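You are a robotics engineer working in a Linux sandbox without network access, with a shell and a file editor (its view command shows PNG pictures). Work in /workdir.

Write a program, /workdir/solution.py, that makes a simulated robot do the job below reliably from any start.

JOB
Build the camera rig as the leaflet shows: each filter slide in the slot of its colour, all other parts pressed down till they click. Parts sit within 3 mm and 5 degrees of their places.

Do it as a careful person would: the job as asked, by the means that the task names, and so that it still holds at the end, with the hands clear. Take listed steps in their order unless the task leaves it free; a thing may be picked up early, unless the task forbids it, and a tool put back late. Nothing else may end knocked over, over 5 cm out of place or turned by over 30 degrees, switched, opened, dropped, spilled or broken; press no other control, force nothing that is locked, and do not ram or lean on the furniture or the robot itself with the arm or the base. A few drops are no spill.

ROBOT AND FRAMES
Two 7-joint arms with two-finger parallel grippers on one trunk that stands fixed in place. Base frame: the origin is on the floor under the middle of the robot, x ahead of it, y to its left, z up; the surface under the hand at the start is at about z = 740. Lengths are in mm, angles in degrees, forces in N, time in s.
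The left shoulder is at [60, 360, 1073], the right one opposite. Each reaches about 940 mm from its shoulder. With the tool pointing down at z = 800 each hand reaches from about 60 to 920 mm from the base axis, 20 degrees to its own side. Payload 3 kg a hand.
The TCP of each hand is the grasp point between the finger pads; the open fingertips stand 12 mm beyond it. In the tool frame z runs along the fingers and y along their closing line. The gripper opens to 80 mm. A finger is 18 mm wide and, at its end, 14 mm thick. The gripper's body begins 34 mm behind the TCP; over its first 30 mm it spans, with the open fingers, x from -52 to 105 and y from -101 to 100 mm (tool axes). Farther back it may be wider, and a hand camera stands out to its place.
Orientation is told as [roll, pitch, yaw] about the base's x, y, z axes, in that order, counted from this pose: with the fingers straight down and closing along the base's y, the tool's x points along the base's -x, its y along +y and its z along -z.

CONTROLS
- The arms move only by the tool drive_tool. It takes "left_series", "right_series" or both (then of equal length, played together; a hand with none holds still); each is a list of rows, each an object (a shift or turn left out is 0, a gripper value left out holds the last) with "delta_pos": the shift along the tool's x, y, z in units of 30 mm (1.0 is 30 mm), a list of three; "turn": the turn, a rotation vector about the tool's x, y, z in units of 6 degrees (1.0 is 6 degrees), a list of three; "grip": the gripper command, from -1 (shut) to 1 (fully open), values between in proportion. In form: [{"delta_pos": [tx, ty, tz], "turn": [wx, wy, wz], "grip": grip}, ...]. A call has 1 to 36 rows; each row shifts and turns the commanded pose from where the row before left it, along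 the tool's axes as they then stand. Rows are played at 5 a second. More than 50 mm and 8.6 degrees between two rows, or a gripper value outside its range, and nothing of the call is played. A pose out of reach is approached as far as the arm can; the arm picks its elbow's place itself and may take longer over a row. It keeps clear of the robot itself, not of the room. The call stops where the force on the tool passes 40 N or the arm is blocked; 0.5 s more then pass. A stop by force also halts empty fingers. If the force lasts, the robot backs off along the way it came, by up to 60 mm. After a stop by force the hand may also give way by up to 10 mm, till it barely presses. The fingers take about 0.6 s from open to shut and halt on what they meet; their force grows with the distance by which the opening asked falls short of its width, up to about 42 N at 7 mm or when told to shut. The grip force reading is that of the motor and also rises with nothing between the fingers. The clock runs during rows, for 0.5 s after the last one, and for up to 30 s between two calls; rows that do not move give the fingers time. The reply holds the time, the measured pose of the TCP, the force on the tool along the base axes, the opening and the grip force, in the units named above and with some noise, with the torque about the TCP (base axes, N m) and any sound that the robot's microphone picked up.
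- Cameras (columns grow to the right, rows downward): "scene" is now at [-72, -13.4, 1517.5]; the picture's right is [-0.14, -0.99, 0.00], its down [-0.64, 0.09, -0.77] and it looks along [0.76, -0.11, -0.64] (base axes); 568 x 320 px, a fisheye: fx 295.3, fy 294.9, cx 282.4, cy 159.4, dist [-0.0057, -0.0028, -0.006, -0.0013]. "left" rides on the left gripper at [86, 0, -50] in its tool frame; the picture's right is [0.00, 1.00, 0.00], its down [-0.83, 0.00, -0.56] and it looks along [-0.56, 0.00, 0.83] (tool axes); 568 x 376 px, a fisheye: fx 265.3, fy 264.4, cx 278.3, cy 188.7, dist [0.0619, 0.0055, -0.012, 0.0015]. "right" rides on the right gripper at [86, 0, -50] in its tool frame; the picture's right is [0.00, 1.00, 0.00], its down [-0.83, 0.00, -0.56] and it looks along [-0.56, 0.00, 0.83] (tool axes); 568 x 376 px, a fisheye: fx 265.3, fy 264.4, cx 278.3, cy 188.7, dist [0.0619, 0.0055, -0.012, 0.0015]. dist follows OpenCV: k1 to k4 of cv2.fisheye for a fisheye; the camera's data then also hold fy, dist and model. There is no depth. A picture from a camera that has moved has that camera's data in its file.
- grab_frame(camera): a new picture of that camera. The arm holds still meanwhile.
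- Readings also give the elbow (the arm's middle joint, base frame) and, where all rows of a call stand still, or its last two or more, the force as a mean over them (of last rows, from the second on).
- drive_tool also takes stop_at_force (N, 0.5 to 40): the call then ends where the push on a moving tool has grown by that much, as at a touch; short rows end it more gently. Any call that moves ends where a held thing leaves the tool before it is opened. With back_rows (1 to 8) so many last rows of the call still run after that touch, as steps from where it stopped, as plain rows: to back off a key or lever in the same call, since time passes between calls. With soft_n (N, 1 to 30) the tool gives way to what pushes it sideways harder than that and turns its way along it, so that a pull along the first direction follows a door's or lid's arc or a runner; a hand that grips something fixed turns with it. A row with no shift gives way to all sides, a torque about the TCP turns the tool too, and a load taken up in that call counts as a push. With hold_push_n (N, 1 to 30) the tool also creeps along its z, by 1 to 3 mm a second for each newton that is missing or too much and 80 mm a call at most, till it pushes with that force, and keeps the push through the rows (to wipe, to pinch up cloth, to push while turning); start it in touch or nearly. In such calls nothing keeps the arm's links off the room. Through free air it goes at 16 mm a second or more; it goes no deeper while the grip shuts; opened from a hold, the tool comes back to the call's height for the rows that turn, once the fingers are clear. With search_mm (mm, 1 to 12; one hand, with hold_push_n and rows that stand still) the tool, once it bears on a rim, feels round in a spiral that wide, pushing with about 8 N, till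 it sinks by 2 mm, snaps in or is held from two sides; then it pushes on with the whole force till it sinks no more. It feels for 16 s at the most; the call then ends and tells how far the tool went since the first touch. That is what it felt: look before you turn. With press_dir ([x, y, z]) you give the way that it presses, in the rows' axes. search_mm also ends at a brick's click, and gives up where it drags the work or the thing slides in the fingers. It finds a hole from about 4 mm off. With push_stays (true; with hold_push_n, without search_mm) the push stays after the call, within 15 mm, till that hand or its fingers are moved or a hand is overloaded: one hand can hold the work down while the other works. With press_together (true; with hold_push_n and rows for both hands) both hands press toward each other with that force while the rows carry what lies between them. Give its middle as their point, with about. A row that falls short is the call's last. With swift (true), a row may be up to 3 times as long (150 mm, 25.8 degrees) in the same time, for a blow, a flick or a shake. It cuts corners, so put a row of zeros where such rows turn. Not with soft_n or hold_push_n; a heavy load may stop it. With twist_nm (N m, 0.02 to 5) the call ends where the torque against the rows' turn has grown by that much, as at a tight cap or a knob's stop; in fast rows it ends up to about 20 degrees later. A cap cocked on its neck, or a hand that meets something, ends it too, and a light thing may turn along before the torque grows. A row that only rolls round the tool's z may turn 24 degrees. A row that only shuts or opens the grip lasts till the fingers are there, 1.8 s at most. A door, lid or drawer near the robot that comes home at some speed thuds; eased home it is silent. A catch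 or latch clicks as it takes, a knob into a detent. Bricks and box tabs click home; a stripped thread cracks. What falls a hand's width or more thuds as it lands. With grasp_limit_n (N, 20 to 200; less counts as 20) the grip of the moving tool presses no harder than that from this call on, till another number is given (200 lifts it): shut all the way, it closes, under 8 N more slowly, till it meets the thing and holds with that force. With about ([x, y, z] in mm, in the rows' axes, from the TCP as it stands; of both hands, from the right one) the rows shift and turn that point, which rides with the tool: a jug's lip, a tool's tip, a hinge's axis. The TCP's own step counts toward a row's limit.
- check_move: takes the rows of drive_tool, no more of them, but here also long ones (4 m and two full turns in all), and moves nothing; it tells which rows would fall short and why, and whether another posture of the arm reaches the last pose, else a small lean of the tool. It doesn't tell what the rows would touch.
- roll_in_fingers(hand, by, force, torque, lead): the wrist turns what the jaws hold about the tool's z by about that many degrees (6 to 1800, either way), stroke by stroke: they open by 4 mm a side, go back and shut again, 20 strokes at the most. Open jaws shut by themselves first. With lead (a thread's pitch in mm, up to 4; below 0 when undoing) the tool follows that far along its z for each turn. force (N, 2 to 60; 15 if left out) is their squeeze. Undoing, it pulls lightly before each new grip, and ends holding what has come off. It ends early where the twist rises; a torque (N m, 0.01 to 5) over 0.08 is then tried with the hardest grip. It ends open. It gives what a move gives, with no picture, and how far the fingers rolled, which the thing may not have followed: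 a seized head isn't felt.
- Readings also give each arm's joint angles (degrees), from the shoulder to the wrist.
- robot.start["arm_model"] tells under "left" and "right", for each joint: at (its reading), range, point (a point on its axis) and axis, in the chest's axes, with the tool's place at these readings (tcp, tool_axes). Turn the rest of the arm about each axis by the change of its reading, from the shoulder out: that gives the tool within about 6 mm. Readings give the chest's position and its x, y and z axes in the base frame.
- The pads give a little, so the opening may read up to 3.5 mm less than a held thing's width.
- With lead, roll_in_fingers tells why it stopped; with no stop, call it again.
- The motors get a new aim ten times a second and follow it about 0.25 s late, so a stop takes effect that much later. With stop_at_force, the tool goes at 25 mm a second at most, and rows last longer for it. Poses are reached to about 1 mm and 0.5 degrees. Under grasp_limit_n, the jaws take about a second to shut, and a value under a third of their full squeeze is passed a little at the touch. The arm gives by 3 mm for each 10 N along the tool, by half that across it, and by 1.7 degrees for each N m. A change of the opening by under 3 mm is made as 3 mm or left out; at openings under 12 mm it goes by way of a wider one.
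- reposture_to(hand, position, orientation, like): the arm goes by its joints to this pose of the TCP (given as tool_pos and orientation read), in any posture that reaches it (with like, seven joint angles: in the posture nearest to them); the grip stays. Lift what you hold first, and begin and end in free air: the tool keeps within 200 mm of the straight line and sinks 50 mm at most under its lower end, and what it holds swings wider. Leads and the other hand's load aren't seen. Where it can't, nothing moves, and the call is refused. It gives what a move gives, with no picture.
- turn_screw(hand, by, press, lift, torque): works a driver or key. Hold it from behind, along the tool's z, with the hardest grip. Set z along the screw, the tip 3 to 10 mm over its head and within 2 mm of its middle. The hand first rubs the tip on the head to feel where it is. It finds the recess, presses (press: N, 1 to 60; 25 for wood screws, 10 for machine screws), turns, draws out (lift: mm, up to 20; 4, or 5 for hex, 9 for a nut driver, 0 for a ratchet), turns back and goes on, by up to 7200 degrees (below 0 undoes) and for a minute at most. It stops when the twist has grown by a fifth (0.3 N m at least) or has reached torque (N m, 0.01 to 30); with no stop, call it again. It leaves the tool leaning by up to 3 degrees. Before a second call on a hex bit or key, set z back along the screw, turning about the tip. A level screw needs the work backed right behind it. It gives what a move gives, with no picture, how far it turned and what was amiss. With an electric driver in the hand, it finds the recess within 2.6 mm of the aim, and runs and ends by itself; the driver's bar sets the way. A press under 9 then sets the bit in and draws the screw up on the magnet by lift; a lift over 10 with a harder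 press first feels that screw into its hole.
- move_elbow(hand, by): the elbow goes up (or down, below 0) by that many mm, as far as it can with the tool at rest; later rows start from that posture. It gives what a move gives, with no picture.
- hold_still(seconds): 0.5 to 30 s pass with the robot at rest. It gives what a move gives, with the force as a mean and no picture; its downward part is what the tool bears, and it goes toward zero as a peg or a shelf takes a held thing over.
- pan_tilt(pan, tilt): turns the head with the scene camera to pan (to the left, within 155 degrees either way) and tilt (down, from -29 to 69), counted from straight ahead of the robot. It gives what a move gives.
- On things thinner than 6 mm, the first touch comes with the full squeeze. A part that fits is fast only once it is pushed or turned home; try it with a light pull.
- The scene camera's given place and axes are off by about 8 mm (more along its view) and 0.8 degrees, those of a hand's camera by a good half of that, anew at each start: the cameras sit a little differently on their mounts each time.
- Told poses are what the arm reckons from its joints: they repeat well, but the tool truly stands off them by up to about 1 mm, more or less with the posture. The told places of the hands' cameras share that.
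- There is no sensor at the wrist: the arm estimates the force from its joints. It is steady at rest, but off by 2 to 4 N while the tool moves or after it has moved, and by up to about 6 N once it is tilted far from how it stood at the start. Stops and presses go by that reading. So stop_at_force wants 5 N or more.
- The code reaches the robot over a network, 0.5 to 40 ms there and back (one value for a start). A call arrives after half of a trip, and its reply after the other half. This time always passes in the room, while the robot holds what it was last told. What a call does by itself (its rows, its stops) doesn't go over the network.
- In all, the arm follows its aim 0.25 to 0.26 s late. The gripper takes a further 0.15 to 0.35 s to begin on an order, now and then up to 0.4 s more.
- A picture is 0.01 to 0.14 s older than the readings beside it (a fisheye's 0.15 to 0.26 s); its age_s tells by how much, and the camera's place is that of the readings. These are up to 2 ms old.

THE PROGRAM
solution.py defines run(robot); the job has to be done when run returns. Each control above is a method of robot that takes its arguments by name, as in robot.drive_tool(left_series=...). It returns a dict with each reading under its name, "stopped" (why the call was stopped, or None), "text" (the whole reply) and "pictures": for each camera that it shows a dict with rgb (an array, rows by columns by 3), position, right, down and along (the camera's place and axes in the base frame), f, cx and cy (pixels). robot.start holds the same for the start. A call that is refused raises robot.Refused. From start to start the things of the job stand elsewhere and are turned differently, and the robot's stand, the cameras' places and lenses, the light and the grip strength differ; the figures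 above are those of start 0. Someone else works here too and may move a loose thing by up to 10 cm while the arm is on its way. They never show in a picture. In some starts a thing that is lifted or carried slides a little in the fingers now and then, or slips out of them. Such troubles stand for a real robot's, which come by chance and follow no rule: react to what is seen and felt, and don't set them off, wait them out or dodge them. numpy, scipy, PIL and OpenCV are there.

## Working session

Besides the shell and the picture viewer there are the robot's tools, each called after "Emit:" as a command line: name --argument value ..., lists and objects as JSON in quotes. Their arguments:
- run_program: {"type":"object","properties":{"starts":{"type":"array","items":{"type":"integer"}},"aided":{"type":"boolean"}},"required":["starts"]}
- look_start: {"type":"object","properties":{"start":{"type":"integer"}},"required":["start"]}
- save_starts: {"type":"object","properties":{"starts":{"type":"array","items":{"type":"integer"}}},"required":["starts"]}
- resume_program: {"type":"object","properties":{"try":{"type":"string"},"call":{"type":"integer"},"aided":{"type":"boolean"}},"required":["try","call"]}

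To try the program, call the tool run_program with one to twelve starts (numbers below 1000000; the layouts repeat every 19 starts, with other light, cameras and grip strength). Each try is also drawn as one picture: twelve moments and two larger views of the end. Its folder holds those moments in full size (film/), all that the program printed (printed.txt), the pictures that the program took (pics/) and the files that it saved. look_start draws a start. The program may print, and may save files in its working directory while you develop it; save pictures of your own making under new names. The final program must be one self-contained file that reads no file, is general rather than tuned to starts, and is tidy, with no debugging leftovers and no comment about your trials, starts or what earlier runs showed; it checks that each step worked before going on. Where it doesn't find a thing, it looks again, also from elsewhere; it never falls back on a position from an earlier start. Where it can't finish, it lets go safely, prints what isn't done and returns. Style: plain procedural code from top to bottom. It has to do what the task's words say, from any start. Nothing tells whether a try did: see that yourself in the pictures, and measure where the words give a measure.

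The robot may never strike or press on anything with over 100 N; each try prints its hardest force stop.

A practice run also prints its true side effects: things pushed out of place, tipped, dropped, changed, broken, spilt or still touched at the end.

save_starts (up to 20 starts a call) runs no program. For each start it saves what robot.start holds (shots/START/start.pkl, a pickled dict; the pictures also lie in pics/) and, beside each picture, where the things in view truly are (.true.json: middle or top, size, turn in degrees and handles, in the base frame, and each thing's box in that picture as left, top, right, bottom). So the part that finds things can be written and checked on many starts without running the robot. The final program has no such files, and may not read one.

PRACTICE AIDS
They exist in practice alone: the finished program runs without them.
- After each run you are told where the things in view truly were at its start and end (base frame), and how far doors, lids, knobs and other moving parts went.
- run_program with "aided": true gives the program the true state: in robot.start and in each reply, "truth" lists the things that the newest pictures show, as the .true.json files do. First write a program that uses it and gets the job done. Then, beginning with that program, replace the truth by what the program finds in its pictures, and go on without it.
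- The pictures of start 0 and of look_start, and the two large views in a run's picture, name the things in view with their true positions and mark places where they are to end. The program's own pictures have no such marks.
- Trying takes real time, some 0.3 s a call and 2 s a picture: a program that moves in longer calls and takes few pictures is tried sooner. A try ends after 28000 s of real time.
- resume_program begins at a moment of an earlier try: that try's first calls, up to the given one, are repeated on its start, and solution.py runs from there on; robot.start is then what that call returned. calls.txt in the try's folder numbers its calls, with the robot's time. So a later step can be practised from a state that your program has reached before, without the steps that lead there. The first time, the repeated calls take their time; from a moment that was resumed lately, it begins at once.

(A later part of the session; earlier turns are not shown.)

```bash
cd /workdir && wc -l src/*.py && cat src/a_head.py src/b_solids.py src/c_things.py
```

```text
   93 src/a_head.py
  140 src/b_solids.py
  194 src/c_things.py
  264 src/d_arms.py
  236 src/e_vision.py
  248 src/f_finding.py
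  200 src/g_planning.py
  298 src/h_actions.py
   90 src/i_run.py
 1763 total
"""Builds the camera rig of the leaflet with two arms.

Every thing is a small solid model that is found in the hand cameras' pictures and fitted to
their edges. A part is picked up, passed to the other hand where it has to be turned, measured
in the fingers, set into its socket and pressed home. Lengths are in mm, angles in degrees.
"""
import functools
import itertools
from types import SimpleNamespace as Record

import cv2
import numpy as np
from numpy.lib.stride_tricks import sliding_window_view
from scipy.linalg import block_diag
from scipy.spatial import ConvexHull, cKDTree
from scipy.spatial.transform import Rotation

X, Y, Z = np.eye(3)
HANDS = ("left", "right")
OTHER = {"left": "right", "right": "left"}
RANDOM = np.random.default_rng(0)
WORLD = Record()


class Setback(Exception):
    """A step did not work; the hands are clear and the step may be tried again."""


class NoWay(Setback):
    """An arm cannot get to a posture."""


def altered(record, **changes):
    return Record(**{**vars(record), **changes})


# ---------------------------------------------------------------- poses

def unit(v):
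    v = np.asarray(v, float)
    return v / np.maximum(np.linalg.norm(v, axis=-1, keepdims=True), 1e-9)


def turn(vector):
    """Rotation matrix of a rotation vector."""
    return Rotation.from_rotvec(vector, degrees=True).as_matrix()


def turn_of(rotation):
    return Rotation.from_matrix(rotation).as_rotvec(degrees=True)


def pose(position=(0, 0, 0), rotation=np.eye(3)):
    position, rotation = np.asarray(position, float), np.asarray(rotation, float)
    out = np.zeros(np.broadcast_shapes(position.shape[:-1], rotation.shape[:-2]) + (4, 4))
    out[..., :3, :3], out[..., :3, 3], out[..., 3, 3] = rotation, position, 1
    return out


def inverse(frame):
    return np.linalg.inv(frame)


def carry(frame, points):
    """Points given in a frame, told in that frame's parent."""
    moved = points @ np.swapaxes(frame[..., :3, :3], -1, -2)
    return moved + (frame[:3, 3] if frame.ndim == 2 else frame[..., None, :3, 3])


def raised(frame, height):
    return pose(Z * height) @ frame


def backed(tool, distance):
    """A tool's pose drawn back along its fingers."""
    return tool @ pose(-Z * distance)


def nudge(frame, step, pivot):
    """The frame shifted by step[:3] and turned by step[3:] about the pivot."""
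    return pose(pivot + step[:3], turn(step[3:])) @ pose(-pivot) @ frame


def middle_of(thing):
    return carry(thing.frame, thing.model.middle)


def apart(a, b, point=np.zeros(3)):
    """Distance at a point and angle between two poses of one thing."""
    return (np.linalg.norm(carry(a, point) - carry(b, point)),
            np.linalg.norm(turn_of(a[:3, :3].T @ b[:3, :3])))


# ---------------------------------------------------------------- solid models

# Colours of upturned faces, relative to the table's.
BLACK, GREY, LIGHT_GREY = (.22, .22, .23), (.4, .41, .45), (.53, .56, .6)
SILVER, PAPER, WOOD = (1.05, 1.07, 1.1), (1.0, 1.0, 1.0), (.66, .45, .32)
RED, GREEN, ORANGE, BLUE, NAVY = (.9, .26, .25), (.35, .85, .45), (1.2, .68, .32), (.4, .65, 1.2), (.18, .24, .36)


def loft(near, far, colour, radius=0.0):
    """The convex solid between two polygons, its edges rounded by the radius."""
    near, far, n = np.array(near, float), np.array(far, float), len(near)
    corners = np.vstack([near, far])
    normals = np.vstack([np.cross(np.roll(near, -1, 0) - near, far - near),
                         np.cross(near[1] - near[0], near[2] - near[1]),
                         np.cross(far[1] - far[0], far[2] - far[1])])
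    anchors = np.vstack([near, near[:1], far[:1]])
    normals = unit(normals) * np.sign(((anchors - corners.mean(0)) * normals).sum(1))[:, None]
    edges = []
    for i in range(n):
        j = (i + 1) % n
        edges += [(i, j, i, n), (n + i, n + j, i, n + 1), (j, n + j, i, j)]
    return Record(corners=corners, normals=normals, offsets=(normals * anchors).sum(1),
                  edges=edges, colour=colour, radius=radius)


def box(x0, x1, half, z0, z1, colour, radius=0.0, y=0.0):
    """A box that reaches by half to either side of y."""
    outline = [(x0, y - half), (x1, y - half), (x1, y + half), (x0, y + half)]
    return [loft([(*p, z0) for p in outline], [(*p, z1) for p in outline], colour, radius)]


def rim(x0, x1, half, z0, z1, wall, colour):
    """Four walls round a pocket."""
    return (box(x0, x0 + wall, half, z0, z1, colour) + box(x1 - wall, x1, half, z0, z1, colour)
            + box(x0 + wall, x1 - wall, wall / 2, z0, z1, colour, y=half - wall / 2)
            + box(x0 + wall, x1 - wall, wall / 2, z0, z1, colour, y=wall / 2 - half))


def window(x0, x1, half, z0, z1, side, low, high, colour):
    """An upright frame with bars of these widths."""
    return (box(x0, x1, half, z0, z0 + low, colour) + box(x0, x1, half, z1 - high, z1, colour)
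            + box(x0, x1, side / 2, z0 + low, z1 - high, colour, y=half - side / 2)
            + box(x0, x1, side / 2, z0 + low, z1 - high, colour, y=side / 2 - half))


def rod(axis, start, end, middle, size, colour, sides=12, radius=0.0):
    """A round bar along an axis; middle holds its two other coordinates."""
    angles = np.arange(sides) * 2 * np.pi / sides
    ring = middle + size * 2 / (1 + np.cos(np.pi / sides)) * np.c_[np.cos(angles), np.sin(angles)]
    return [loft(np.insert(ring, axis, start, 1), np.insert(ring, axis, end, 1), colour, radius)]


def hood(x0, x1, back, front, wall, colour):
    """Four flaring walls between two rectangles, each given as (half, bottom, top)."""
    def outline(x, half, z0, z1, inset):
        half, z0, z1 = half - inset, z0 + inset, z1 - inset
        return np.array([(x, -half, z0), (x, half, z0), (x, half, z1), (x, -half, z1)])

    ends = [(outline(x, *size, 0), outline(x, *size, wall)) for x, size in ((x0, back), (x1, front))]
    return [loft(*[[out[i - 1], out[i], inn[i], inn[i - 1]] for out, inn in ends], colour)
            for i in range(4)]


def placed(solids, frame):
    """The solids moved to a pose."""
    return [loft(*np.split(carry(frame, s.corners), 2), s.colour, s.radius) for s in solids]


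def gap(model, points):
    """Distance (a lower bound, negative inside) from points to each solid of a model."""
    return np.maximum.reduceat(points @ model.normals.T - model.offsets, model.first, axis=-1)


def model_of(solids, spacing=3.0):
    """The solids' planes, with sample points along their edges and over their skin."""
    counts = [len(s.normals) for s in solids]
    corners = np.vstack([s.corners for s in solids])
    middle = (corners.min(0) + corners.max(0)) / 2
    model = Record(
        solids=solids, corners=corners, middle=middle, size=np.linalg.norm(corners - middle, axis=1).max(),
        normals=np.vstack([s.normals for s in solids]), offsets=np.hstack([s.offsets for s in solids]),
        first=np.cumsum([0] + counts[:-1]), colours=np.repeat([s.colour for s in solids], counts, axis=0))
    rows, skin = [], []
    for index, solid in enumerate(solids):
        for i, j, one, two in solid.edges:
            a, b = solid.corners[i], solid.corners[j]
            length = np.linalg.norm(b - a)
            free = length - 2 * min(solid.radius + 0.5, length / 2)
            n = max(1, round(free / spacing))
            for share in 0.5 + (np.arange(n) - (n - 1) / 2) * free / n / length if length > 1 else ():
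                rows.append([*(a + (b - a) * share), *(b - a) / length, *solid.normals[one],
                             *solid.normals[two], solid.radius, index])
        low, high = solid.corners.min(0), solid.corners.max(0)
        axes = [np.linspace(l, h, int((h - l) / spacing / 2.5) + 2) for l, h in zip(low, high)]
        grid = np.stack(np.meshgrid(*axes), -1).reshape(-1, 3)
        depth = (grid @ solid.normals.T - solid.offsets).max(1)
        points = np.vstack([solid.corners, grid[(depth < 0.01) & (depth > -spacing)],
                            *[row[:3] for row in rows if row[13] == index]])
        core = np.clip(points, low + solid.radius, high - solid.radius)
        skin.append(core + (points - core) / np.maximum(np.linalg.norm(points - core, axis=1, keepdims=True)
                                                        / (solid.radius + 1e-9), 1))
    rows = np.array(rows)
    edge, model.along, model.sides = rows[:, :3], rows[:, 3:6], rows[:, 6:12].reshape(-1, 2, 3)
    model.radius, model.owner = rows[:, 12:13], rows[:, 13].astype(int)
    one, two = model.sides[:, 0], model.sides[:, 1]
    cosine = (one * two).sum(1, keepdims=True)
    model.core = edge - model.radius * (one + two) / (1 + cosine)
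    probes = np.stack([edge + 0.05 * a - 0.3 * unit(b - cosine * a) for a, b in ((one, two), (two, one))], 1)
    model.buried = gap(model, probes).min(-1) < 0
    skin = np.vstack(skin)
    model.skin = skin[np.unique(np.round(skin / spacing / 1.5), axis=0, return_index=True)[1]]
    return model


def cast(model, frame, origin, rays, skip=None):
    """Depth and colour where rays first meet a placed model; skip names a solid for each ray."""
    depth, colour = np.full(len(rays), np.inf), np.zeros((len(rays), 3))
    origin, local = carry(inverse(frame), origin), rays @ frame[:3, :3]
    ahead = local @ (model.middle - origin)
    near = np.flatnonzero((np.sum((model.middle - origin) ** 2) - ahead ** 2 < model.size ** 2)
                          & (ahead > -model.size))
    if len(near):
        slope = (model.normals @ local[near].T + 1e-9).astype(np.float32)
        reach = (model.offsets - model.normals @ origin).astype(np.float32)[:, None] / slope
        entries, exits = np.where(slope < 0, reach, -np.inf), np.where(slope < 0, np.inf, reach)
        entry = np.maximum.reduceat(entries, model.first)
        entry[(entry > np.minimum.reduceat(exits, model.first)) | (entry < 0)] = np.inf
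        if skip is not None:
            entry[skip[near], np.arange(len(near))] = np.inf
        depth[near] = first = entry.min(0)
        own = np.arange(len(slope))[:, None] >= model.first[entry.argmin(0)]
        face = (own & (entries == first)).argmax(0)
        colour[near] = shade(model.colours[face], model.normals[face] @ frame[2, :3])
    return depth, colour


def shade(colours, upward):
    return colours * np.maximum(0.56 + 0.44 * upward[:, None], 0.4)




# ---------------------------------------------------------------- the things
# A part's frame has its origin under the middle of its foot and, once built in, the stand's axes.

def stand_solids():
    solids = (box(-150, 150, 58, 0, 14, GREY, 3) + box(-60, 40, 42, 14, 42, GREY, 2)
              + box(89, 133, 42, 15, 35, GREY, 1.5) + box(-127, -77, 42, 15, 35, GREY, 1.5)
              + rim(-54, 34, 26, 42, 48, 3.4, SILVER) + rim(90.5, 133.5, 34, 35, 41, 3.4, SILVER)
              + rim(-124, -80, 30, 35, 49, 3.4, BLACK))
    for y in (-30, 30):
        solids += rod(0, -144, 147, (y, 25), 7.3, SILVER)
    for x in (-102, 112):
        solids += rod(1, -51, -42, (x, 25), 6.8, RED)
    return solids


def camera_solids():
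    return (box(-40, 40, 22, 0, 7, SILVER) + box(-50, 40, 28, 7, 71, LIGHT_GREY, 4)
            + rim(-37, 27, 17.6, 71, 76.5, 3.4, SILVER) + rod(0, 40, 44, (0, 39), 25, SILVER, 20)
            + rod(0, 44, 54, (0, 39), 24.5, BLACK, 20) + rod(0, 54, 100, (0, 39), 26, BLACK, 20, 2)
            + box(-13, 30, 28.1, 28.6, 48.4, BLACK) + rod(1, -28.1, 28.1, (-30, 41), 6.3, RED))


def battery_solids():
    return (box(-18, 18, 26, 0, 2.5, BLACK) + box(-17.8, 17.8, 25.8, 2.5, 69.6, BLACK, 1)
            + box(-15.5, 15.5, 25.9, 56, 66, GREEN))


def matte_solids():
    solids = (box(-17.5, 17.5, 30, 0, 7, SILVER) + box(-18.5, 18.5, 46, 7, 12, BLACK)
              + hood(18.5, 36.4, (45.2, 12, 89), (58.2, 9, 89), 3, BLACK))
    for x0, x1 in ((-18.5, -14.5), (-4.7, 4.7), (14.5, 18.5)):
        solids += window(x0, x1, 46, 12, 89, 14, 5.5, 11, BLACK)
    for y in (-44, 44):
        solids += (box(-18.5, 18.5, 2, 12, 89, BLACK, y=y) + box(-16.2, -3, 2.2, 57, 89.2, ORANGE, y=y)
                   + box(3, 16.2, 2.2, 57, 89.2, BLUE, y=y))
    return solids


def slide_solids(colour):
    glass = tuple(0.55 * np.array(colour) + 0.65)
    return (window(-3, 3, 40, 0, 71.3, 7.5, 7.5, 7.5, colour) + box(-0.8, 0.8, 32.5, 7.5, 63.8, glass)
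            + box(-3, 3, 13.7, 71.3, 98, colour))


def handle_solids():
    return (box(-28, 28, 14, 0, 6, SILVER) + box(5, 25.5, 10, 6, 26, BLACK, 1)
            + box(4.2, 41.8, 16.8, 26, 44, BLACK, 1) + rim(4.2, 41.8, 16.8, 44, 49, 3, SILVER)
            + box(-52, 4.2, 11, 26, 43.4, WOOD, 5))


def monitor_solids():
    return (box(-15, 15, 13, 0, 6, SILVER) + box(-8, 8, 5.6, 6, 13, BLACK)
            + box(-46, 46, 8, 13, 71, BLACK, 3.5) + box(-42, 42, 0.1, 17, 67, NAVY, y=-8))


def holder_solids():
    return (box(-42, 42, 50, 0, 4.5, GREY) + rim(-31.3, -16.7, 44.5, 4.5, 21, 3.4, GREY)
            + rim(16.7, 31.3, 44.5, 4.5, 21, 3.4, GREY))


def leaflet_solids():
    """The two large dark pictures at the leaflet's foot, by which it is known."""
    prints = box(12, 189, 0.2, 18, 87, GREY) + box(-138, -56, 0.2, 25, 64, GREY)
    return placed(prints, pose([0, -100, 0], turn(-30 * X)))


def easel_solids():
    return [loft(*[[(x, -100, 0), (x, 100, 0), (x, 57, 270)] for x in (-212, 212)], PAPER)]


def pinches(points, axis, width, toward, fan, firm=False, cost=0):
    """Places to pinch along an axis, coming from within fan of toward; firm ones serve to press home."""
    return [Record(point=point, axis=unit(axis), width=width, toward=unit(toward), fan=fan, firm=firm, cost=cost)
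            for point in points]


def camera_pinches():
    found = (pinches([(x, 0, 58) for x in (-27, -15, 0, 15)], Y, 56, -Z, 45, True)
             + pinches([(-35, 0, 39)], Y, 56, X, 75) + pinches([(0, 0, 20)], Y, 56, Z, 45))
    for x, cost in ((56, 1.5), (66, 1.5), (86, 4)):
        found += pinches([(x, 0, 39)], Z, 52, -Y, 180, cost=cost) + pinches([(x, 0, 39)], Y, 52, -Z, 180, cost=cost)
    for side, (x, lean) in itertools.product((-1, 1), ((40, 0), (42.5, 0.27), (42.5, -0.27))):
        found += pinches([(x, 14 * side, 35.5)], Z, 71, (-lean, -side, 0), 0, cost=abs(lean))
    return found


def battery_pinches():
    return (pinches([(x, 0, 56) for x in (-5, 0, 5)], Y, 52, -Z, 60, True)
            + pinches([(0, 0, 56)], X, 36, -Z, 60, True)
            + pinches([(0, 0, 14), (0, 0, 35)], Y, 52, Z, 135)
            + pinches([(0, y, z) for y in (-12, 12) for z in (14, 56)], X, 36, Z, 180)
            + pinches([(0, y, 34.8) for y in (-12, 12)], Z, 69.6, Y, 180, cost=2))


def matte_pinches():
    found = (pinches([(9, y, 88) for y in (-14, 0, 14)], X, 55, -Z, 30, True)
             + pinches([(35, y, 87.5) for y in (-30, 0, 30)], Z, 3, -X, 60)
             + pinches([(35, y, 10.7) for y in (-30, 0, 30)], (3, 0, 18), 3, (-18, 0, 3), 60)
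             + pinches([(-10, 0, 83.5)], Z, 11, X, 45) + pinches([(-10, 0, 8.7)], Z, 17.5, X, 45))
    for side in (-1, 1):
        found += (pinches([(-10, 39 * side, 48)], Y, 14, X, 45)
                  + pinches([(35, 55.7 * side, z) for z in (35, 62)], (-13, 18 * side, 0), 2.5, (-18, -13 * side, 0), 60))
    return found


def slide_pinches():
    return (pinches([(0, 0, 94)], Y, 27.4, -Z, 60, True) + pinches([(0, 0, 88)], Y, 27.4, Z, 120)
            + pinches([(0, -27, 35.6), (0, 27, 35.6)], Z, 71.3, X, 180, cost=1))


def handle_pinches():
    return (pinches([(-12, 0, 37), (-18, 0, 37)], Y, 22, -Z, 45, True) + pinches([(18, 0, 38)], Y, 33.6, -Z, 45, True)
            + pinches([(-25, 0, 35), (-41, 0, 35)], Y, 22, Z, 180) + pinches([(26, 0, 36)], Y, 33.6, Z, 135)
            + pinches([(-41, y, 34.7) for y in (-2, 2)], Z, 17.4, Y, 180)
            + pinches([(16, y, 24.5) for y in (-8, 8)], Z, 49, Y, 180) + pinches([(0, 0, 3)], X, 56, Z, 135, cost=1.5)
            + pinches([(23, 20.5, 52.7)], X, 37.6, -Y - Z, 15, cost=5)
            + pinches([(23, -20.5, 52.7)], X, 37.6, Y - Z, 15, cost=5))


def monitor_pinches():
    return (pinches([(x, 0, 58) for x in (-10, 0, 10)], Y, 16, -Z, 45, True)
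            + pinches([(-33, 0, 42), (33, 0, 42)], Y, 16, Z, 180)
            + pinches([(x, y, 42) for x in (-34, 34) for y in (-5, 5)], Z, 58, Y, 180)
            + pinches([(0, 0, -1)], X, 30, Z, 135, cost=2))


def rests_of(model, heart, twin):
    """The poses, over a table's origin, in which a model can lie."""
    hull, found = ConvexHull(model.corners), []
    for down in hull.equations[:, :3]:
        height = model.corners @ down
        tilt = Rotation.align_vectors([-Z], [down])[0].as_matrix()
        feet = (model.corners[height > height.max() - 0.3] - heart) @ tilt.T
        margin = -ConvexHull(feet[:, :2], qhull_options="QJ").equations[:, 2].max()
        found.append((margin, down, pose([*-(tilt @ model.middle)[:2], height.max()], tilt)))
    rests, downs = [], []
    for margin, down, rest in sorted(found, key=lambda entry: -entry[0]):
        if margin > 2.5 and all(down @ other < 0.97 for other in downs):
            rests.append(rest)
            downs += [down, down * [-1, -1, 1]] if twin else [down]
    return rests


def thing_of(name, solids, sites=(), seat=None, depth=0, twin=False, spacing=3.0, sure=1.25):
    """A part has a seat on the stand, in a socket of this depth; a twin looks the same turned half round.

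    A match that scores more than sure counts as the thing; last is the pose in which it was last known.
    """
    model = model_of(solids, spacing)
    heart = np.average([s.corners.mean(0) for s in solids], axis=0,
                       weights=[ConvexHull(s.corners).volume for s in solids])
    return Record(name=name, model=model, heart=heart, sites=sites, seat=seat and pose(seat), depth=depth,
                  twin=twin, sure=sure, rests=rests_of(model, heart, twin) if seat else [pose()],
                  frame=None, last=None, built=False, clicked=False, grasps=None, slide=name.endswith("slide"),
                  telling=np.ones(4, np.float32))


def make_things():
    """The stand, the leaflet, the slides' holder, and the parts in the leaflet's order."""
    parts = [
        thing_of("camera", camera_solids(), camera_pinches(), (-10, 0, 43), 5),
        thing_of("battery", battery_solids(), battery_pinches(), (-102, 0, 35), 14, twin=True),
        thing_of("matte box", matte_solids(), matte_pinches(), (112.2, 0, 34.3), 6.5),
        thing_of("blue slide", slide_solids(BLUE), slide_pinches(), (121.7, 0, 47), 77, twin=True, sure=0.95),
        thing_of("orange slide", slide_solids(ORANGE), slide_pinches(), (102.7, 0, 47), 77, twin=True, sure=0.95),
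        thing_of("handle", handle_solids(), handle_pinches(), (-15, 0, 114), 5.5),
        thing_of("monitor", monitor_solids(), monitor_pinches(), (8, 0, 158), 5)]
    for index, part in enumerate(parts):
        part.earlier = parts[:index]
        if part.slide:
            part.rests = [part.rests[0], pose([0, 0, 4.5])]
            part.telling = np.float32([0, 1, 0, 0] if "orange" in part.name else [0, 0, 1, 0])
    return (thing_of("stand", stand_solids(), spacing=4.0, sure=1.0), thing_of("leaflet", leaflet_solids(), sure=1.0),
            thing_of("holder", holder_solids(), twin=True, sure=1.05), parts)


@functools.lru_cache(maxsize=None)
def gripper_of(opening, swept=True):
    """The gripper in the tool's frame; swept, it is a little fuller and covers the way that it retreats."""
    def outline(x, y0, y1, z):
        return [(-x, y0, z), (x, y0, z), (x, y1, z), (-x, y1, z)]

    solids, inner, back = [], opening / 2, -200 if swept else -86
    for side in (-1, 1):
        solids += box(-9, 9, 7, -7, 12, BLACK, y=side * (inner + 7))
        solids.append(loft(outline(9.5, side * inner, side * (inner + 17), -7),
                           outline(12, side * (inner if swept else inner + 10), side * (inner + 34), -34), SILVER))
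    solids.append(loft(outline(21 + 3 * swept, -103, 103, -34), outline(31 + 3 * swept, -106, 106, -70), PAPER))
    solids += (box(-35, 35, 107, -170, -70, PAPER) + box(-58, -25, 20, back, -43, BLACK)
               + box(70, 118, 16, back, -42, BLACK) + box(25, 70, 10, back - 16, -68, BLACK)
               + box(-50, 50, 50, -230, -112, PAPER))
    return model_of(solids, 5.0)
```

```bash
cd /workdir && cat src/d_arms.py src/e_vision.py
```

```text
# ---------------------------------------------------------------- the arms

SHOULDERS = {"left": np.array([60, 360, 1073.0]), "right": np.array([60, -360, 1073.0])}
SIGNS = {"left": np.array([-1, 1, -1, 1, -1, 1, -1.0]), "right": np.ones(7)}
LOWEST = np.array([-164, -99, -164, 22, -164, -33, -209.0])
HIGHEST = np.array([164, 99, 164, 174, 164, 179, 119.0])
UPPER_ARM, FOREARM, WRIST = np.array([82.5, 0, 316]), np.array([-82.5, 0, 384]), np.array([-88, 0, 207.0])
DOWNWARD = np.diag([-1.0, 1, -1])
LENS = np.array([86.0, 0, -50])

# Balls (x, y, z, radius) that cover the upper arm, the elbow, the forearm, the wrist and the hand.
BALLS = [np.array(balls, float) for balls in (
    [(0, 0, 130, 75), (20, 0, 230, 70)],
    [(0, -50, 0, 62), (0, 50, 0, 62), (-82, 0, 90, 65)],
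    [(0, 0, -210, 62), (0, -45, -150, 58), (0, 45, -150, 58), (0, -70, -75, 48), (0, 70, -75, 48),
     (0, -75, 0, 55), (0, 0, 0, 58), (0, 75, 0, 55)],
    [(-88, 0, -30, 55), (-88, 0, 30, 52)],
    [(0, -65, -140, 42), (0, 65, -130, 42), (0, 0, -135, 50), (0, -72, -72, 48), (0, -24, -72, 44),
     (0, 24, -72, 44), (0, 72, -72, 48), (94, 0, -68, 30), (-40, 0, -65, 28), (55, 0, -88, 18),
     (0, -46, -12, 26), (0, 46, -12, 26), (0, -16, -10, 24), (0, 16, -10, 24)])]
RADII = np.vstack(BALLS)[:, 3]
ARM_BALLS = len(RADII) - len(BALLS[-1])


def about(axis, angles):
    """Rotation matrices about a unit axis by an array of angles in radians."""
    cross = np.cross(np.eye(3), axis)
    angles = np.asarray(angles)[..., None, None]
    return np.eye(3) + np.sin(angles) * cross + (1 - np.cos(angles)) * (cross @ cross)


def links(hand, joints):
    """Poses of the upper arm, the elbow, the forearm, the wrist and the tool."""
    a = np.moveaxis(np.radians(joints * SIGNS[hand]), -1, 0)
    upper = pose(SHOULDERS[hand], about(Z, a[0]) @ about(Y, a[1]) @ about(Z, a[2]))
    elbow = upper @ pose(UPPER_ARM, about(Y, a[3]))
    forearm = elbow @ pose(FOREARM, about(Z, a[4]))
    wrist = forearm @ pose(rotation=about(Y, a[5]))
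    return upper, elbow, forearm, wrist, wrist @ pose(WRIST, about(Z, a[6]))


def balls_of(hand, joints):
    return np.concatenate([carry(frame, balls[:, :3]) for frame, balls in zip(links(hand, joints), BALLS)], -2)


def arm_of(hand, joints=None):
    """Centre and radius of each ball of an arm, as it stands or in all the given postures."""
    centres = balls_of(hand, joints_of(hand) if joints is None else joints)
    return np.c_[centres.reshape(-1, 3), np.resize(RADII, centres.size // 3)]


def postures(hand, tool):
    """Joint angles that put the tool at a pose: all branches, for a sweep of the last joint."""
    last = np.radians(np.arange(LOWEST[6] + 8, HIGHEST[6] - 7, 3.0)) * SIGNS[hand][6]
    wrist = tool[:3, :3] @ about(Z, -last)
    reach = tool[:3, 3] - wrist @ WRIST - SHOULDERS[hand]
    cosine = (((reach ** 2).sum(1) - UPPER_ARM @ UPPER_ARM - FOREARM @ FOREARM)
              / (2 * np.linalg.norm(UPPER_ARM) * np.linalg.norm(FOREARM)))
    found = []
    with np.errstate(invalid="ignore"):
        bend = np.arccos(cosine) + np.arctan2(*UPPER_ARM[::2]) - np.arctan2(*FOREARM[::2])
        inner, outer = about(Y, -bend) @ UPPER_ARM + FOREARM, np.einsum("nij,ni->nj", wrist, reach)
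        for side in (1, -1):
            nod = side * np.arccos(inner[:, 2] / np.hypot(*outer.T[::2])) - np.arctan2(*outer.T[::2])
            nod = (nod + 2) % (2 * np.pi) - 2
            turned = np.einsum("nij,nj->ni", about(Y, nod), outer)
            twist = np.angle((inner[:, 0] + 1j * inner[:, 1]) * (turned[:, 0] - 1j * turned[:, 1]))
            upper = wrist @ about(Y, -nod) @ about(Z, -twist) @ about(Y, -bend)
            for lean in (1, -1):
                found.append(np.c_[np.arctan2(lean * upper[:, 1, 2], lean * upper[:, 0, 2]),
                                   lean * np.arccos(upper[:, 2, 2]),
                                   np.arctan2(lean * upper[:, 2, 1], -lean * upper[:, 2, 0]), bend, twist, nod, last])
    joints = np.degrees(np.vstack(found)) * SIGNS[hand]
    return joints[((joints > LOWEST + 7) & (joints < HIGHEST - 7)).all(1)]


def strain(hand, joints):
    """How awkward postures are: near a joint's end, or with the elbow low, far back or inward."""
    ends = np.maximum(1 - np.minimum(joints - LOWEST, HIGHEST - joints) / 35, 0)
    elbow = links(hand, joints)[1][..., :3, 3] - SHOULDERS[hand]
    inward = -elbow[..., 1] * np.sign(SHOULDERS[hand][1])
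    return (3 * (ends ** 2).sum(-1) + ((330 - elbow[..., 2]) / 250) ** 2 + (joints[..., 0] / 120) ** 2
            + (np.maximum(inward - 130, 0) / 100) ** 2 + (np.minimum(elbow[..., 0], 0) / 100) ** 2)


def tool_of(hand):
    rotation = Rotation.from_euler("xyz", WORLD.state[hand + "_orientation"], degrees=True)
    return pose(WORLD.state[hand + "_tool_pos"], rotation.as_matrix() @ DOWNWARD)


def joints_of(hand):
    return np.array(WORLD.state[hand + "_joint angles"], float)


def width_of(hand):
    return WORLD.state[hand + "_grip_width"]


def bearing_of(hand, point):
    """The direction in which a point lies from a shoulder."""
    return np.degrees(np.arctan2(*(point - SHOULDERS[hand])[1::-1]))


def lowered(model, frame):
    """A pose moved straight down till the model touches the table."""
    return raised(frame, WORLD.table - carry(frame, model.corners)[:, 2].min())


def others(*left_out):
    """Model and pose of each thing whose place is known."""
    return [(thing.model, thing.frame) for thing in WORLD.things
            if thing.frame is not None and all(thing is not one for one in left_out)]


def skin_of(scene):
    return cKDTree(np.vstack([[-1000 * Z]] + [carry(frame, model.skin) for model, frame in scene]))


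def obstacles(*left_out):
    """Points on the skin of those things."""
    return skin_of(others(*left_out))


def obstacles_in_turn(part):
    """The obstacles as they stand when this part's turn has come."""
    return skin_of(others(part, *part.earlier)
                   + [(one.model, WORLD.stand.frame @ one.seat) for one in part.earlier if not one.built])


def arm_room(centres, radii, things, other_arm=None):
    """Least distance of each set of balls from the things and from the other arm's balls."""
    room = things.query(centres, distance_upper_bound=200)[0]
    if other_arm is not None:
        room = np.minimum(room, (np.linalg.norm(centres[..., None, :] - other_arm[:, :3], axis=-1)
                                 - other_arm[:, 3]).min(-1))
    return (room - radii).min(-1)


def hand_room(tool, opening, things):
    """Least distance of the gripper from the things and the table."""
    gripper = gripper_of(round(opening))
    near = things.data[things.query_ball_point(carry(tool, -Z * 70), 190)]
    return min(gap(gripper, carry(inverse(tool), near)).min(initial=50),
               carry(tool, gripper.corners)[:, 2].min() - WORLD.table + 1.2)


def stance(hand, track, things, other_arm=None):
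    """Cost and postures of the easiest way to follow a short track of tool poses, or None."""
    chain, cost = [], 0
    for tool in track:
        joints = postures(hand, tool)
        if not len(joints):
            return None
        if chain:
            change = np.abs(chain[-1][:, None] - joints).max(2)
            joints, cost = joints[change.argmin(1)], cost + np.maximum(change.min(1) - 22, 0) / 6
        chain.append(joints)
    chain = np.stack(chain, 1)
    cost = cost + strain(hand, chain).max(1) + np.abs(chain[:, 0] - joints_of(hand)).max(1) / 250
    best = np.argsort(cost)[:12]
    centres = balls_of(hand, chain[best])[..., :ARM_BALLS, :]
    room = np.minimum(arm_room(centres, RADII[:ARM_BALLS], things, other_arm),
                      (centres[..., 2] - RADII[:ARM_BALLS]).min(-1) - WORLD.table).min(1)
    cost = np.where(room > 15, cost[best] + np.maximum(45 - room, 0) / 20, np.inf)
    return Record(cost=cost.min(), joints=chain[best[cost.argmin()]]) if cost.min() < 9 else None


def free_way(hand, goal, first_trial):
    """Postures through which an arm and its load come to the goal posture clear of everything."""
    start, part = joints_of(hand), WORLD.held[hand]
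    things, other_arm = obstacles(part), arm_of(OTHER[hand])
    load = np.zeros((0, 3))
    if part:
        skin = part.model.skin
        load = carry(inverse(part.grasp.tool), skin[np.unique(np.round(skin / 25), axis=0, return_index=True)[1]])
    radii = np.r_[RADII, np.full(len(load), 12)]

    def room(joints):
        """Room from things and from the table; and for a load, from where it would be lost if it fell."""
        loaded = carry(links(hand, joints)[-1], load)
        centres = np.concatenate([balls_of(hand, joints), loaded], -2)
        columns = [arm_room(centres, radii, things, other_arm), (centres[..., 2] - radii).min(-1) - WORLD.table - 70]
        if part:
            middle = loaded.mean(1)
            columns += [inland(middle) - 70, WORLD.table + 350 - middle[:, 2],
                        770 - np.linalg.norm(middle[:, :2] - SHOULDERS[hand][:2], axis=1)]
        return np.stack(columns, 1)

    at_start, at_goal = np.minimum(room(np.array([start, goal])) - 4, 35)
    share = np.linspace(0, 1, 49)[:, None]
    needed = np.minimum(np.minimum(at_start + 80 * share, at_goal + 80 * (1 - share)), 35)
    for trial in range(first_trial, 400):
        detour = RANDOM.normal(size=7) * np.array([15, 15, 15, 20, 20, 20, 8]) * min(trial / 40, 2)
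        knots = [0, 1] if trial == 0 else [0, 0.5, 1] if trial % 2 else [0, 0.17, 0.83, 1]
        way = np.array([start + (goal - start) * knot + detour * (0 < knot < 1) for knot in knots])
        way[1:-1] = np.clip(way[1:-1], LOWEST + 10, HIGHEST - 10)
        waived = np.array([0, 0, 0.3, 0.6, 0.6])[:needed.shape[1]] * max(trial - 80, 0)
        if (room(np.stack([np.interp(share[:, 0], knots, angles) for angles in way.T], 1)) >= needed - waived).all():
            return [joints for a, b in zip(way, way[1:])
                    for joints in np.linspace(a, b, int(np.abs(b - a).max() / 55) + 2)[1:]]
    raise NoWay(f"the {hand} arm finds no free way")


def call(method, **arguments):
    """One call to the robot; notes readings, clicks and where held parts are, and tells why it was stopped."""
    WORLD.state = getattr(WORLD.robot, method)(**arguments)
    WORLD.clicks += any(line.startswith("heard") and ("snap" in line or "click" in line)
                        for line in WORLD.state["text"].splitlines())
    for hand, part in WORLD.held.items():
        if part and (width_of(hand) < 0.5 or "left the tool" in (WORLD.state["stopped"] or "")):
            WORLD.held[hand], part.frame, part.last = None, None, lowered(part.model, part.frame)
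            raise Setback(f"the {part.name} has left the fingers")
        if part:
            part.frame = tool_of(hand) @ inverse(part.grasp.tool)
    return WORLD.state["stopped"]


def travel(hand, goal):
    """Goes through free air to a posture; by a wider way if the robot refuses one."""
    for first_trial in (0, 20, 40, 60):
        if np.abs(goal - joints_of(hand)).max() < 4:
            return
        try:
            for joints in free_way(hand, goal, first_trial):
                tool = links(hand, joints)[-1]
                angles = Rotation.from_matrix(tool[:3, :3] @ DOWNWARD).as_euler("xyz", degrees=True)
                if call("reposture_to", hand=hand, position=tool[:3, 3].tolist(), orientation=angles.tolist(),
                        like=joints.tolist()):
                    raise Setback(f"the {hand} arm was stopped on its way")
            return
        except WORLD.robot.Refused:
            continue
    raise NoWay(f"the {hand} arm is refused its way")


def drive(hand, target, pace=25, pause=0, **options):
    """Goes straight to a pose, by pace a row, and waits there for some rows; tells why it was stopped."""
    start = tool_of(hand)
    shift, twist = target[:3, 3] - start[:3, 3], turn_of(start[:3, :3].T @ target[:3, :3])
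    count = min(int(max(np.linalg.norm(shift) / pace, np.linalg.norm(twist) / 5)) + 1, 30)
    rows = [{"delta_pos": (shift @ start[:3, :3] @ turn(twist * i / count) / count / 30).tolist(),
             "turn": (twist / count / 6).tolist()} for i in range(count)]
    return call("drive_tool", **{hand + "_series": rows + [{}] * pause}, **options)


def shift(hand, step):
    """Shifts the commanded pose a little and waits; gives the force on the tool."""
    row = {"delta_pos": (step @ tool_of(hand)[:3, :3] / 30).tolist()}
    call("drive_tool", **{hand + "_series": [row, {}, {}]})
    return np.array(WORLD.state[hand + "_contact_force"])


def set_grip(hand, opening):
    call("drive_tool", **{hand + "_series": [{"grip": float(opening / 40 - 1)}, {}, {}]})


def park(hand):
    """Takes an arm out of the way, high up on its own side."""
    tool = pose([430, SHOULDERS[hand][1] * 1.3, WORLD.table + 380], DOWNWARD)
    if apart(tool_of(hand), tool)[0] > 30:
        joints = postures(hand, tool)
        travel(hand, joints[(strain(hand, joints) + np.abs(joints - joints_of(hand)).max(1) / 250).argmin()])
# ---------------------------------------------------------------- pictures

def project(view, points):
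    """Pixels of points in a fisheye view."""
    local = (points - view.frame[:3, 3]) @ view.frame[:3, :3]
    side = np.hypot(local[..., 0], local[..., 1]) + 1e-9
    angle = np.arctan2(side, local[..., 2])
    bent = angle * np.polyval(view.bend, np.minimum(angle, 1.3) ** 2)
    return local[..., :2] * (bent / side)[..., None] * view.focal + view.centre


def rays_of(view, pixels):
    flat = (pixels - view.centre) / view.focal
    angle = bent = np.linalg.norm(flat, axis=-1, keepdims=True) + 1e-9
    for _ in range(5):
        angle = bent / np.polyval(view.bend, angle ** 2)
    return np.concatenate([flat / bent * np.sin(angle), np.cos(angle)], -1) @ view.frame[:3, :3].T


def sample(image, pixels):
    """Values of an image at a two-dimensional array of pixels; zero outside it."""
    return cv2.remap(image, pixels.astype(np.float32), None, cv2.INTER_LINEAR)


def looks_of(colours):
    """How dark, orange, blue and green colours are; all about zero for the bare table."""
    level = colours.mean(-1, keepdims=True)
    hues = colours @ np.array([[0.71, -0.71, -0.41], [0, 0, 0.82], [-0.71, 0.71, -0.41]]) / (level + 0.15)
    return np.concatenate([np.clip((0.78 - level) / 0.42, 0, 1), np.clip((hues - 0.1) / 0.25, 0, 1.4)],
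                          -1).astype(np.float32)


def lighting(rgb, valid):
    """The colour that the lit table has across a picture: a smooth fit to its bright pixels."""
    down, right = np.indices(valid.shape) / 250 - np.reshape(valid.shape, (2, 1, 1)) / 500
    terms = np.dstack([np.ones(valid.shape), down, right, down ** 2, down * right, right ** 2])
    pixels, basis = rgb[valid][::11], terms[valid][::11]
    level = np.log(pixels.min(1) + 1)
    weights = np.r_[np.percentile(level, 82), np.zeros(5)]
    for _ in range(3):
        lit = np.abs(level - basis @ weights - 0.02) < 0.15
        weights = np.linalg.solve(basis[lit].T @ basis[lit] + np.diag([1e-3] + [40] * 5), basis[lit].T @ level[lit])
    return (np.exp(terms @ weights)[..., None] * np.median(pixels[lit] / np.exp(basis[lit] @ weights)[:, None], 0))


def robot_mask(view, hand, shape):
    """Pixels that show the grippers or the other arm."""
    rays = rays_of(view, np.indices((shape[1] // 4, shape[0] // 4)).T.reshape(-1, 2) * 4 + 1.5)
    eye = view.frame[:3, 3]
    grippers = [(gripper_of(round(width_of(one)), False), tool_of(one)) for one in HANDS]
    hidden = np.isfinite(render(grippers, eye, rays)[0])
    centres = balls_of(OTHER[hand], joints_of(OTHER[hand]))[:ARM_BALLS] - eye
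    ahead = np.maximum(rays @ centres.T, 0)
    hidden |= ((centres ** 2).sum(1) - ahead ** 2 < RADII[:ARM_BALLS] ** 2).any(1)
    hidden = cv2.dilate(hidden.reshape(shape[0] // 4, -1).astype(np.uint8), np.ones((3, 3)))
    return cv2.resize(hidden, shape[::-1], interpolation=cv2.INTER_NEAREST) > 0


def view_of(picture, hand):
    """A picture with its camera's pose, scaled so that the lit table is about 1 in each colour."""
    rgb = np.asarray(picture["rgb"], np.float32)
    axes = np.array([picture["right"], picture["down"], picture["along"]]).T
    view = Record(hand=hand, told=pose(carry(tool_of(hand), LENS), Rotation.from_matrix(axes).as_matrix()),
                  focal=np.array([picture["f"], picture["fy"]]), centre=np.array([picture["cx"], picture["cy"]]),
                  bend=np.r_[picture["dist"][::-1], 1])
    remount(view)
    rows, columns = np.indices(rgb.shape[:2])
    valid = np.hypot(columns - view.centre[0], rows - view.centre[1]) < 1.08 * view.focal[0]
    valid[:2] = valid[-2:] = valid[:, :2] = valid[:, -2:] = False
    valid &= ~robot_mask(view, hand, rgb.shape[:2])
    view.valid = valid.astype(np.float32)
    view.plain = cv2.GaussianBlur(np.float32(rgb / np.maximum(lighting(rgb, valid), 20)), (0, 0), 0.7)
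    retone(view)
    return view


def retone(view):
    """Corrects a view's colours by its camera's tone."""
    view.smooth = view.plain ** WORLD.tones[view.hand]
    view.looks = looks_of(view.smooth) * view.valid[..., None]


def remount(view):
    """Corrects a view's pose by how its camera sits on the hand."""
    offset = WORLD.mounts[view.hand]
    view.frame = view.told @ pose(offset[:3], turn(offset[3:]))


def look(hand):
    return view_of(WORLD.robot.grab_frame(camera=hand)["pictures"][hand], hand)


def render(scene, origin, rays):
    """Depth and colour along rays into a list of (model, pose); the table's colour where none is met."""
    depth, colour = np.full(len(rays), np.inf), np.ones((len(rays), 3))
    for model, frame in scene:
        hit, paint = cast(model, frame, origin, rays)
        nearer = hit < depth
        depth[nearer], colour[nearer] = hit[nearer], paint[nearer]
    return depth, colour


def visible_edges(model, frame, view, scene):
    """Points on the edges that the view should show, with the colour step across each."""
    eye, rotation = view.frame[:3, 3], frame[:3, :3]
    sight = unit(model.core - carry(inverse(frame), eye))
    facing = (model.sides * sight[:, None]).sum(2) < 0
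    shown = facing & ~model.buried
    kept = np.flatnonzero(shown.any(1))
    first = shown[kept].argmax(1)
    near, far = model.sides[kept, first], model.sides[kept, 1 - first]
    crease, outline = shown[kept].all(1), ~facing[kept].all(1)
    across = unit(np.cross(model.along[kept], sight[kept]))
    across *= np.sign((across * (far - near * (far * near).sum(1, keepdims=True))).sum(1, keepdims=True))
    points = carry(frame, model.core[kept] + model.radius[kept] * np.where(outline[:, None], across, unit(near + far)))
    across, owner = across @ rotation.T, model.owner[kept]
    distance = np.linalg.norm(points - eye, axis=1)
    rays = unit(points + 0.001 * distance[:, None] * across - eye)
    depth, beyond = cast(model, frame, eye, rays, owner)
    other_depth, other_colour = render(scene, eye, rays)
    beyond = np.where((other_depth <= depth)[:, None], other_colour, beyond)
    own = model.colours[model.first[owner]]
    inside = shade(own, near @ rotation[2])
    beyond = np.where(crease[:, None], shade(own, far @ rotation[2]), beyond)
    contrast = np.linalg.norm(beyond - inside, axis=1) / np.linalg.norm(beyond + inside, axis=1)
    pixels = project(view, points)
    tangent = project(view, points + model.along[kept] @ rotation.T) - pixels
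    normal = unit(tangent[:, ::-1] * [1, -1])
    normal *= np.sign((normal * (project(view, points + across) - pixels)).sum(1, keepdims=True))
    good = (np.minimum(depth, other_depth) > distance - 1.0) & (contrast > 0.11) & (points[:, 2] > WORLD.table - 3)
    if good.any():
        good &= sample(view.valid, pixels[None])[0] > 0.99
    weight = np.minimum(contrast / 0.45, 1) * np.minimum(np.linalg.norm(tangent, axis=1) / 1.2, 1)
    return Record(points=points[good], pixels=pixels[good], normal=normal[good],
                  step=unit(beyond - inside)[good], weight=weight[good], contrast=contrast[good])


def edge_peaks(view, edges, reach):
    """Along each edge's normal, how strongly and exactly where the picture steps as expected."""
    steps = np.arange(-reach - 2, reach + 3)
    profile = sample(view.smooth, edges.pixels[:, None] + steps[:, None] * edges.normal[:, None])
    level = np.linalg.norm(profile[:, 1:-1], axis=2)[:, 1:-1] + 0.25
    slope = ((profile[:, 2:] - profile[:, :-2]) * edges.step[:, None]).sum(2)
    before, here, after = slope[:, :-2], slope[:, 1:-1], slope[:, 2:]
    strength = np.clip(here / level / (0.45 * edges.contrast[:, None]) - 0.2, 0, 1) * (here >= before) * (here > after)
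    return strength, steps[2:-2] + np.clip(0.5 * (after - before) / np.maximum(2 * here - before - after, 1e-6), -0.5, 0.5)


def edge_motion(view, edges, pivot):
    """Pixels that each edge moves along its normal for each mm and degree about the pivot."""
    shift = np.stack([((project(view, edges.points + 0.1 * axis) - edges.pixels) * edges.normal).sum(1) / 0.1
                      for axis in (X, Y, Z)], 1)
    return np.hstack([shift, np.radians(np.cross(edges.points - pivot, shift))])


def nearest_peak(strength, place, shift, width):
    """For each edge, the offset to its best peak near the shift and how well that one fits."""
    offset = place - shift[:, None]
    quality = strength / (1 + (offset / width) ** 2) ** 2
    best = quality.argmax(1)
    rows = np.arange(len(best))
    return offset[rows, best], quality[rows, best]


def edge_terms(model, frame, view, scene, pivot, reach):
    """For the edges in a view: peaks, motion with the thing, motion with the camera, and weights."""
    edges = visible_edges(model, frame, view, scene)
    if not len(edges.points):
        return [np.zeros((0, n)) for n in (2 * reach + 1, 2 * reach + 1, 6, 6)] + [np.zeros(0)]
    with_camera = -edge_motion(view, edges, view.frame[:3, 3]) @ np.kron(np.eye(2), view.frame[:3, :3])
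    return [*edge_peaks(view, edges, reach), edge_motion(view, edges, pivot), with_camera, edges.weight]


def leeway(shift, twist, axes=np.eye(3)):
    """Columns of the errors to be expected in a pose, along and about these axes."""
    return np.kron(np.eye(2), axes) * np.r_[shift, twist]


def best_step(strength, place, motion, weight, errors):
    """Among random steps within the leeway, the one that brings most edges near to peaks."""
    reach = strength.shape[1] // 2
    field = (strength[:, None] / (1 + ((np.arange(-reach, reach + 1)[:, None] - place[:, None]) / 2) ** 2)).max(2)
    field = np.pad(field * weight[:, None], ((0, 0), (1, 1)))
    best = np.zeros((1, 6))
    for scale in (1, 0.4, 0.15):
        trials = np.vstack([best, best[RANDOM.integers(len(best), size=600)] + scale * RANDOM.normal(size=(600, 6))])
        shifts = np.clip(np.rint(trials @ errors.T @ motion.T).astype(int) + reach + 1, 0, 2 * reach + 2)
        score = field[np.arange(len(field)), shifts].sum(1) - 0.3 * (trials ** 2).sum(1)
        best = trials[np.argsort(-score)[:6]]
    return errors @ best[0]


def fit(thing, frame, views, errors, pivot=None):
    """The pose near a given one that puts a thing's edges on those in the views, and the share found."""
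    scene, prior, total = others(thing), np.linalg.inv(errors @ errors.T), np.zeros(6)
    pivot = carry(frame, thing.model.middle) if pivot is None else pivot
    for reach, widths in ((18, (2.5, 2)), (6, (2, 1.5, 1.2)), (4, (1, 1))):
        terms = [edge_terms(thing.model, frame, view, scene, pivot + total[:3], reach) for view in views]
        strength, place, motion, _, weight = map(np.concatenate, zip(*terms))
        if weight.sum() < 12:
            return frame, 0.0
        step = best_step(strength, place, motion, weight, errors) if reach > 10 else np.zeros(6)
        for width in np.repeat(widths, 3):
            offset, quality = nearest_peak(strength, place, motion @ step, width)
            pull = motion.T * quality * weight * 0.5
            step += np.linalg.solve(pull @ motion + prior, pull @ offset - prior @ (total + step))
        frame, total = nudge(frame, step, pivot + total[:3]), total + step
    return frame, quality @ weight / weight.sum()


def calibrate(things, views, errors, stages):
    """Finds how the cameras sit on the hands together with the poses of things, each within its errors."""
    prior = block_diag(*[np.linalg.inv(one @ one.T) for one in errors])
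    total = np.zeros(len(prior))
    for reach, width in stages:
        normal, pulls = prior.copy(), -prior @ total
        for (index, thing), view in itertools.product(enumerate(things, 2), views):
            strength, place, motion, with_camera, weight = edge_terms(
                thing.model, thing.frame, view, others(thing), middle_of(thing), reach)
            shift = np.zeros(len(weight))
            if reach > 10 and weight.sum() > 30:
                shift = motion @ best_step(strength, place, motion, weight, leeway([6, 6, 6], [0.5, 0.5, 1]))
            offset, quality = nearest_peak(strength, place, shift, width)
            columns = np.r_[np.arange(6) + 6 * HANDS.index(view.hand), np.arange(6) + 6 * index]
            motion = np.c_[with_camera, motion]
            pull = motion.T * quality * weight * 0.2
            normal[np.ix_(columns, columns)] += pull @ motion
            pulls[columns] += pull @ (offset + shift)
        steps = np.linalg.solve(normal, pulls).reshape(-1, 6)
        total += steps.ravel()
        for hand, step in zip(HANDS, steps):
            WORLD.mounts[hand] = WORLD.mounts[hand] + step
        for thing, step in zip(things, steps[2:]):
            thing.frame = nudge(thing.frame, step, middle_of(thing))
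        for view in views:
            remount(view)
```

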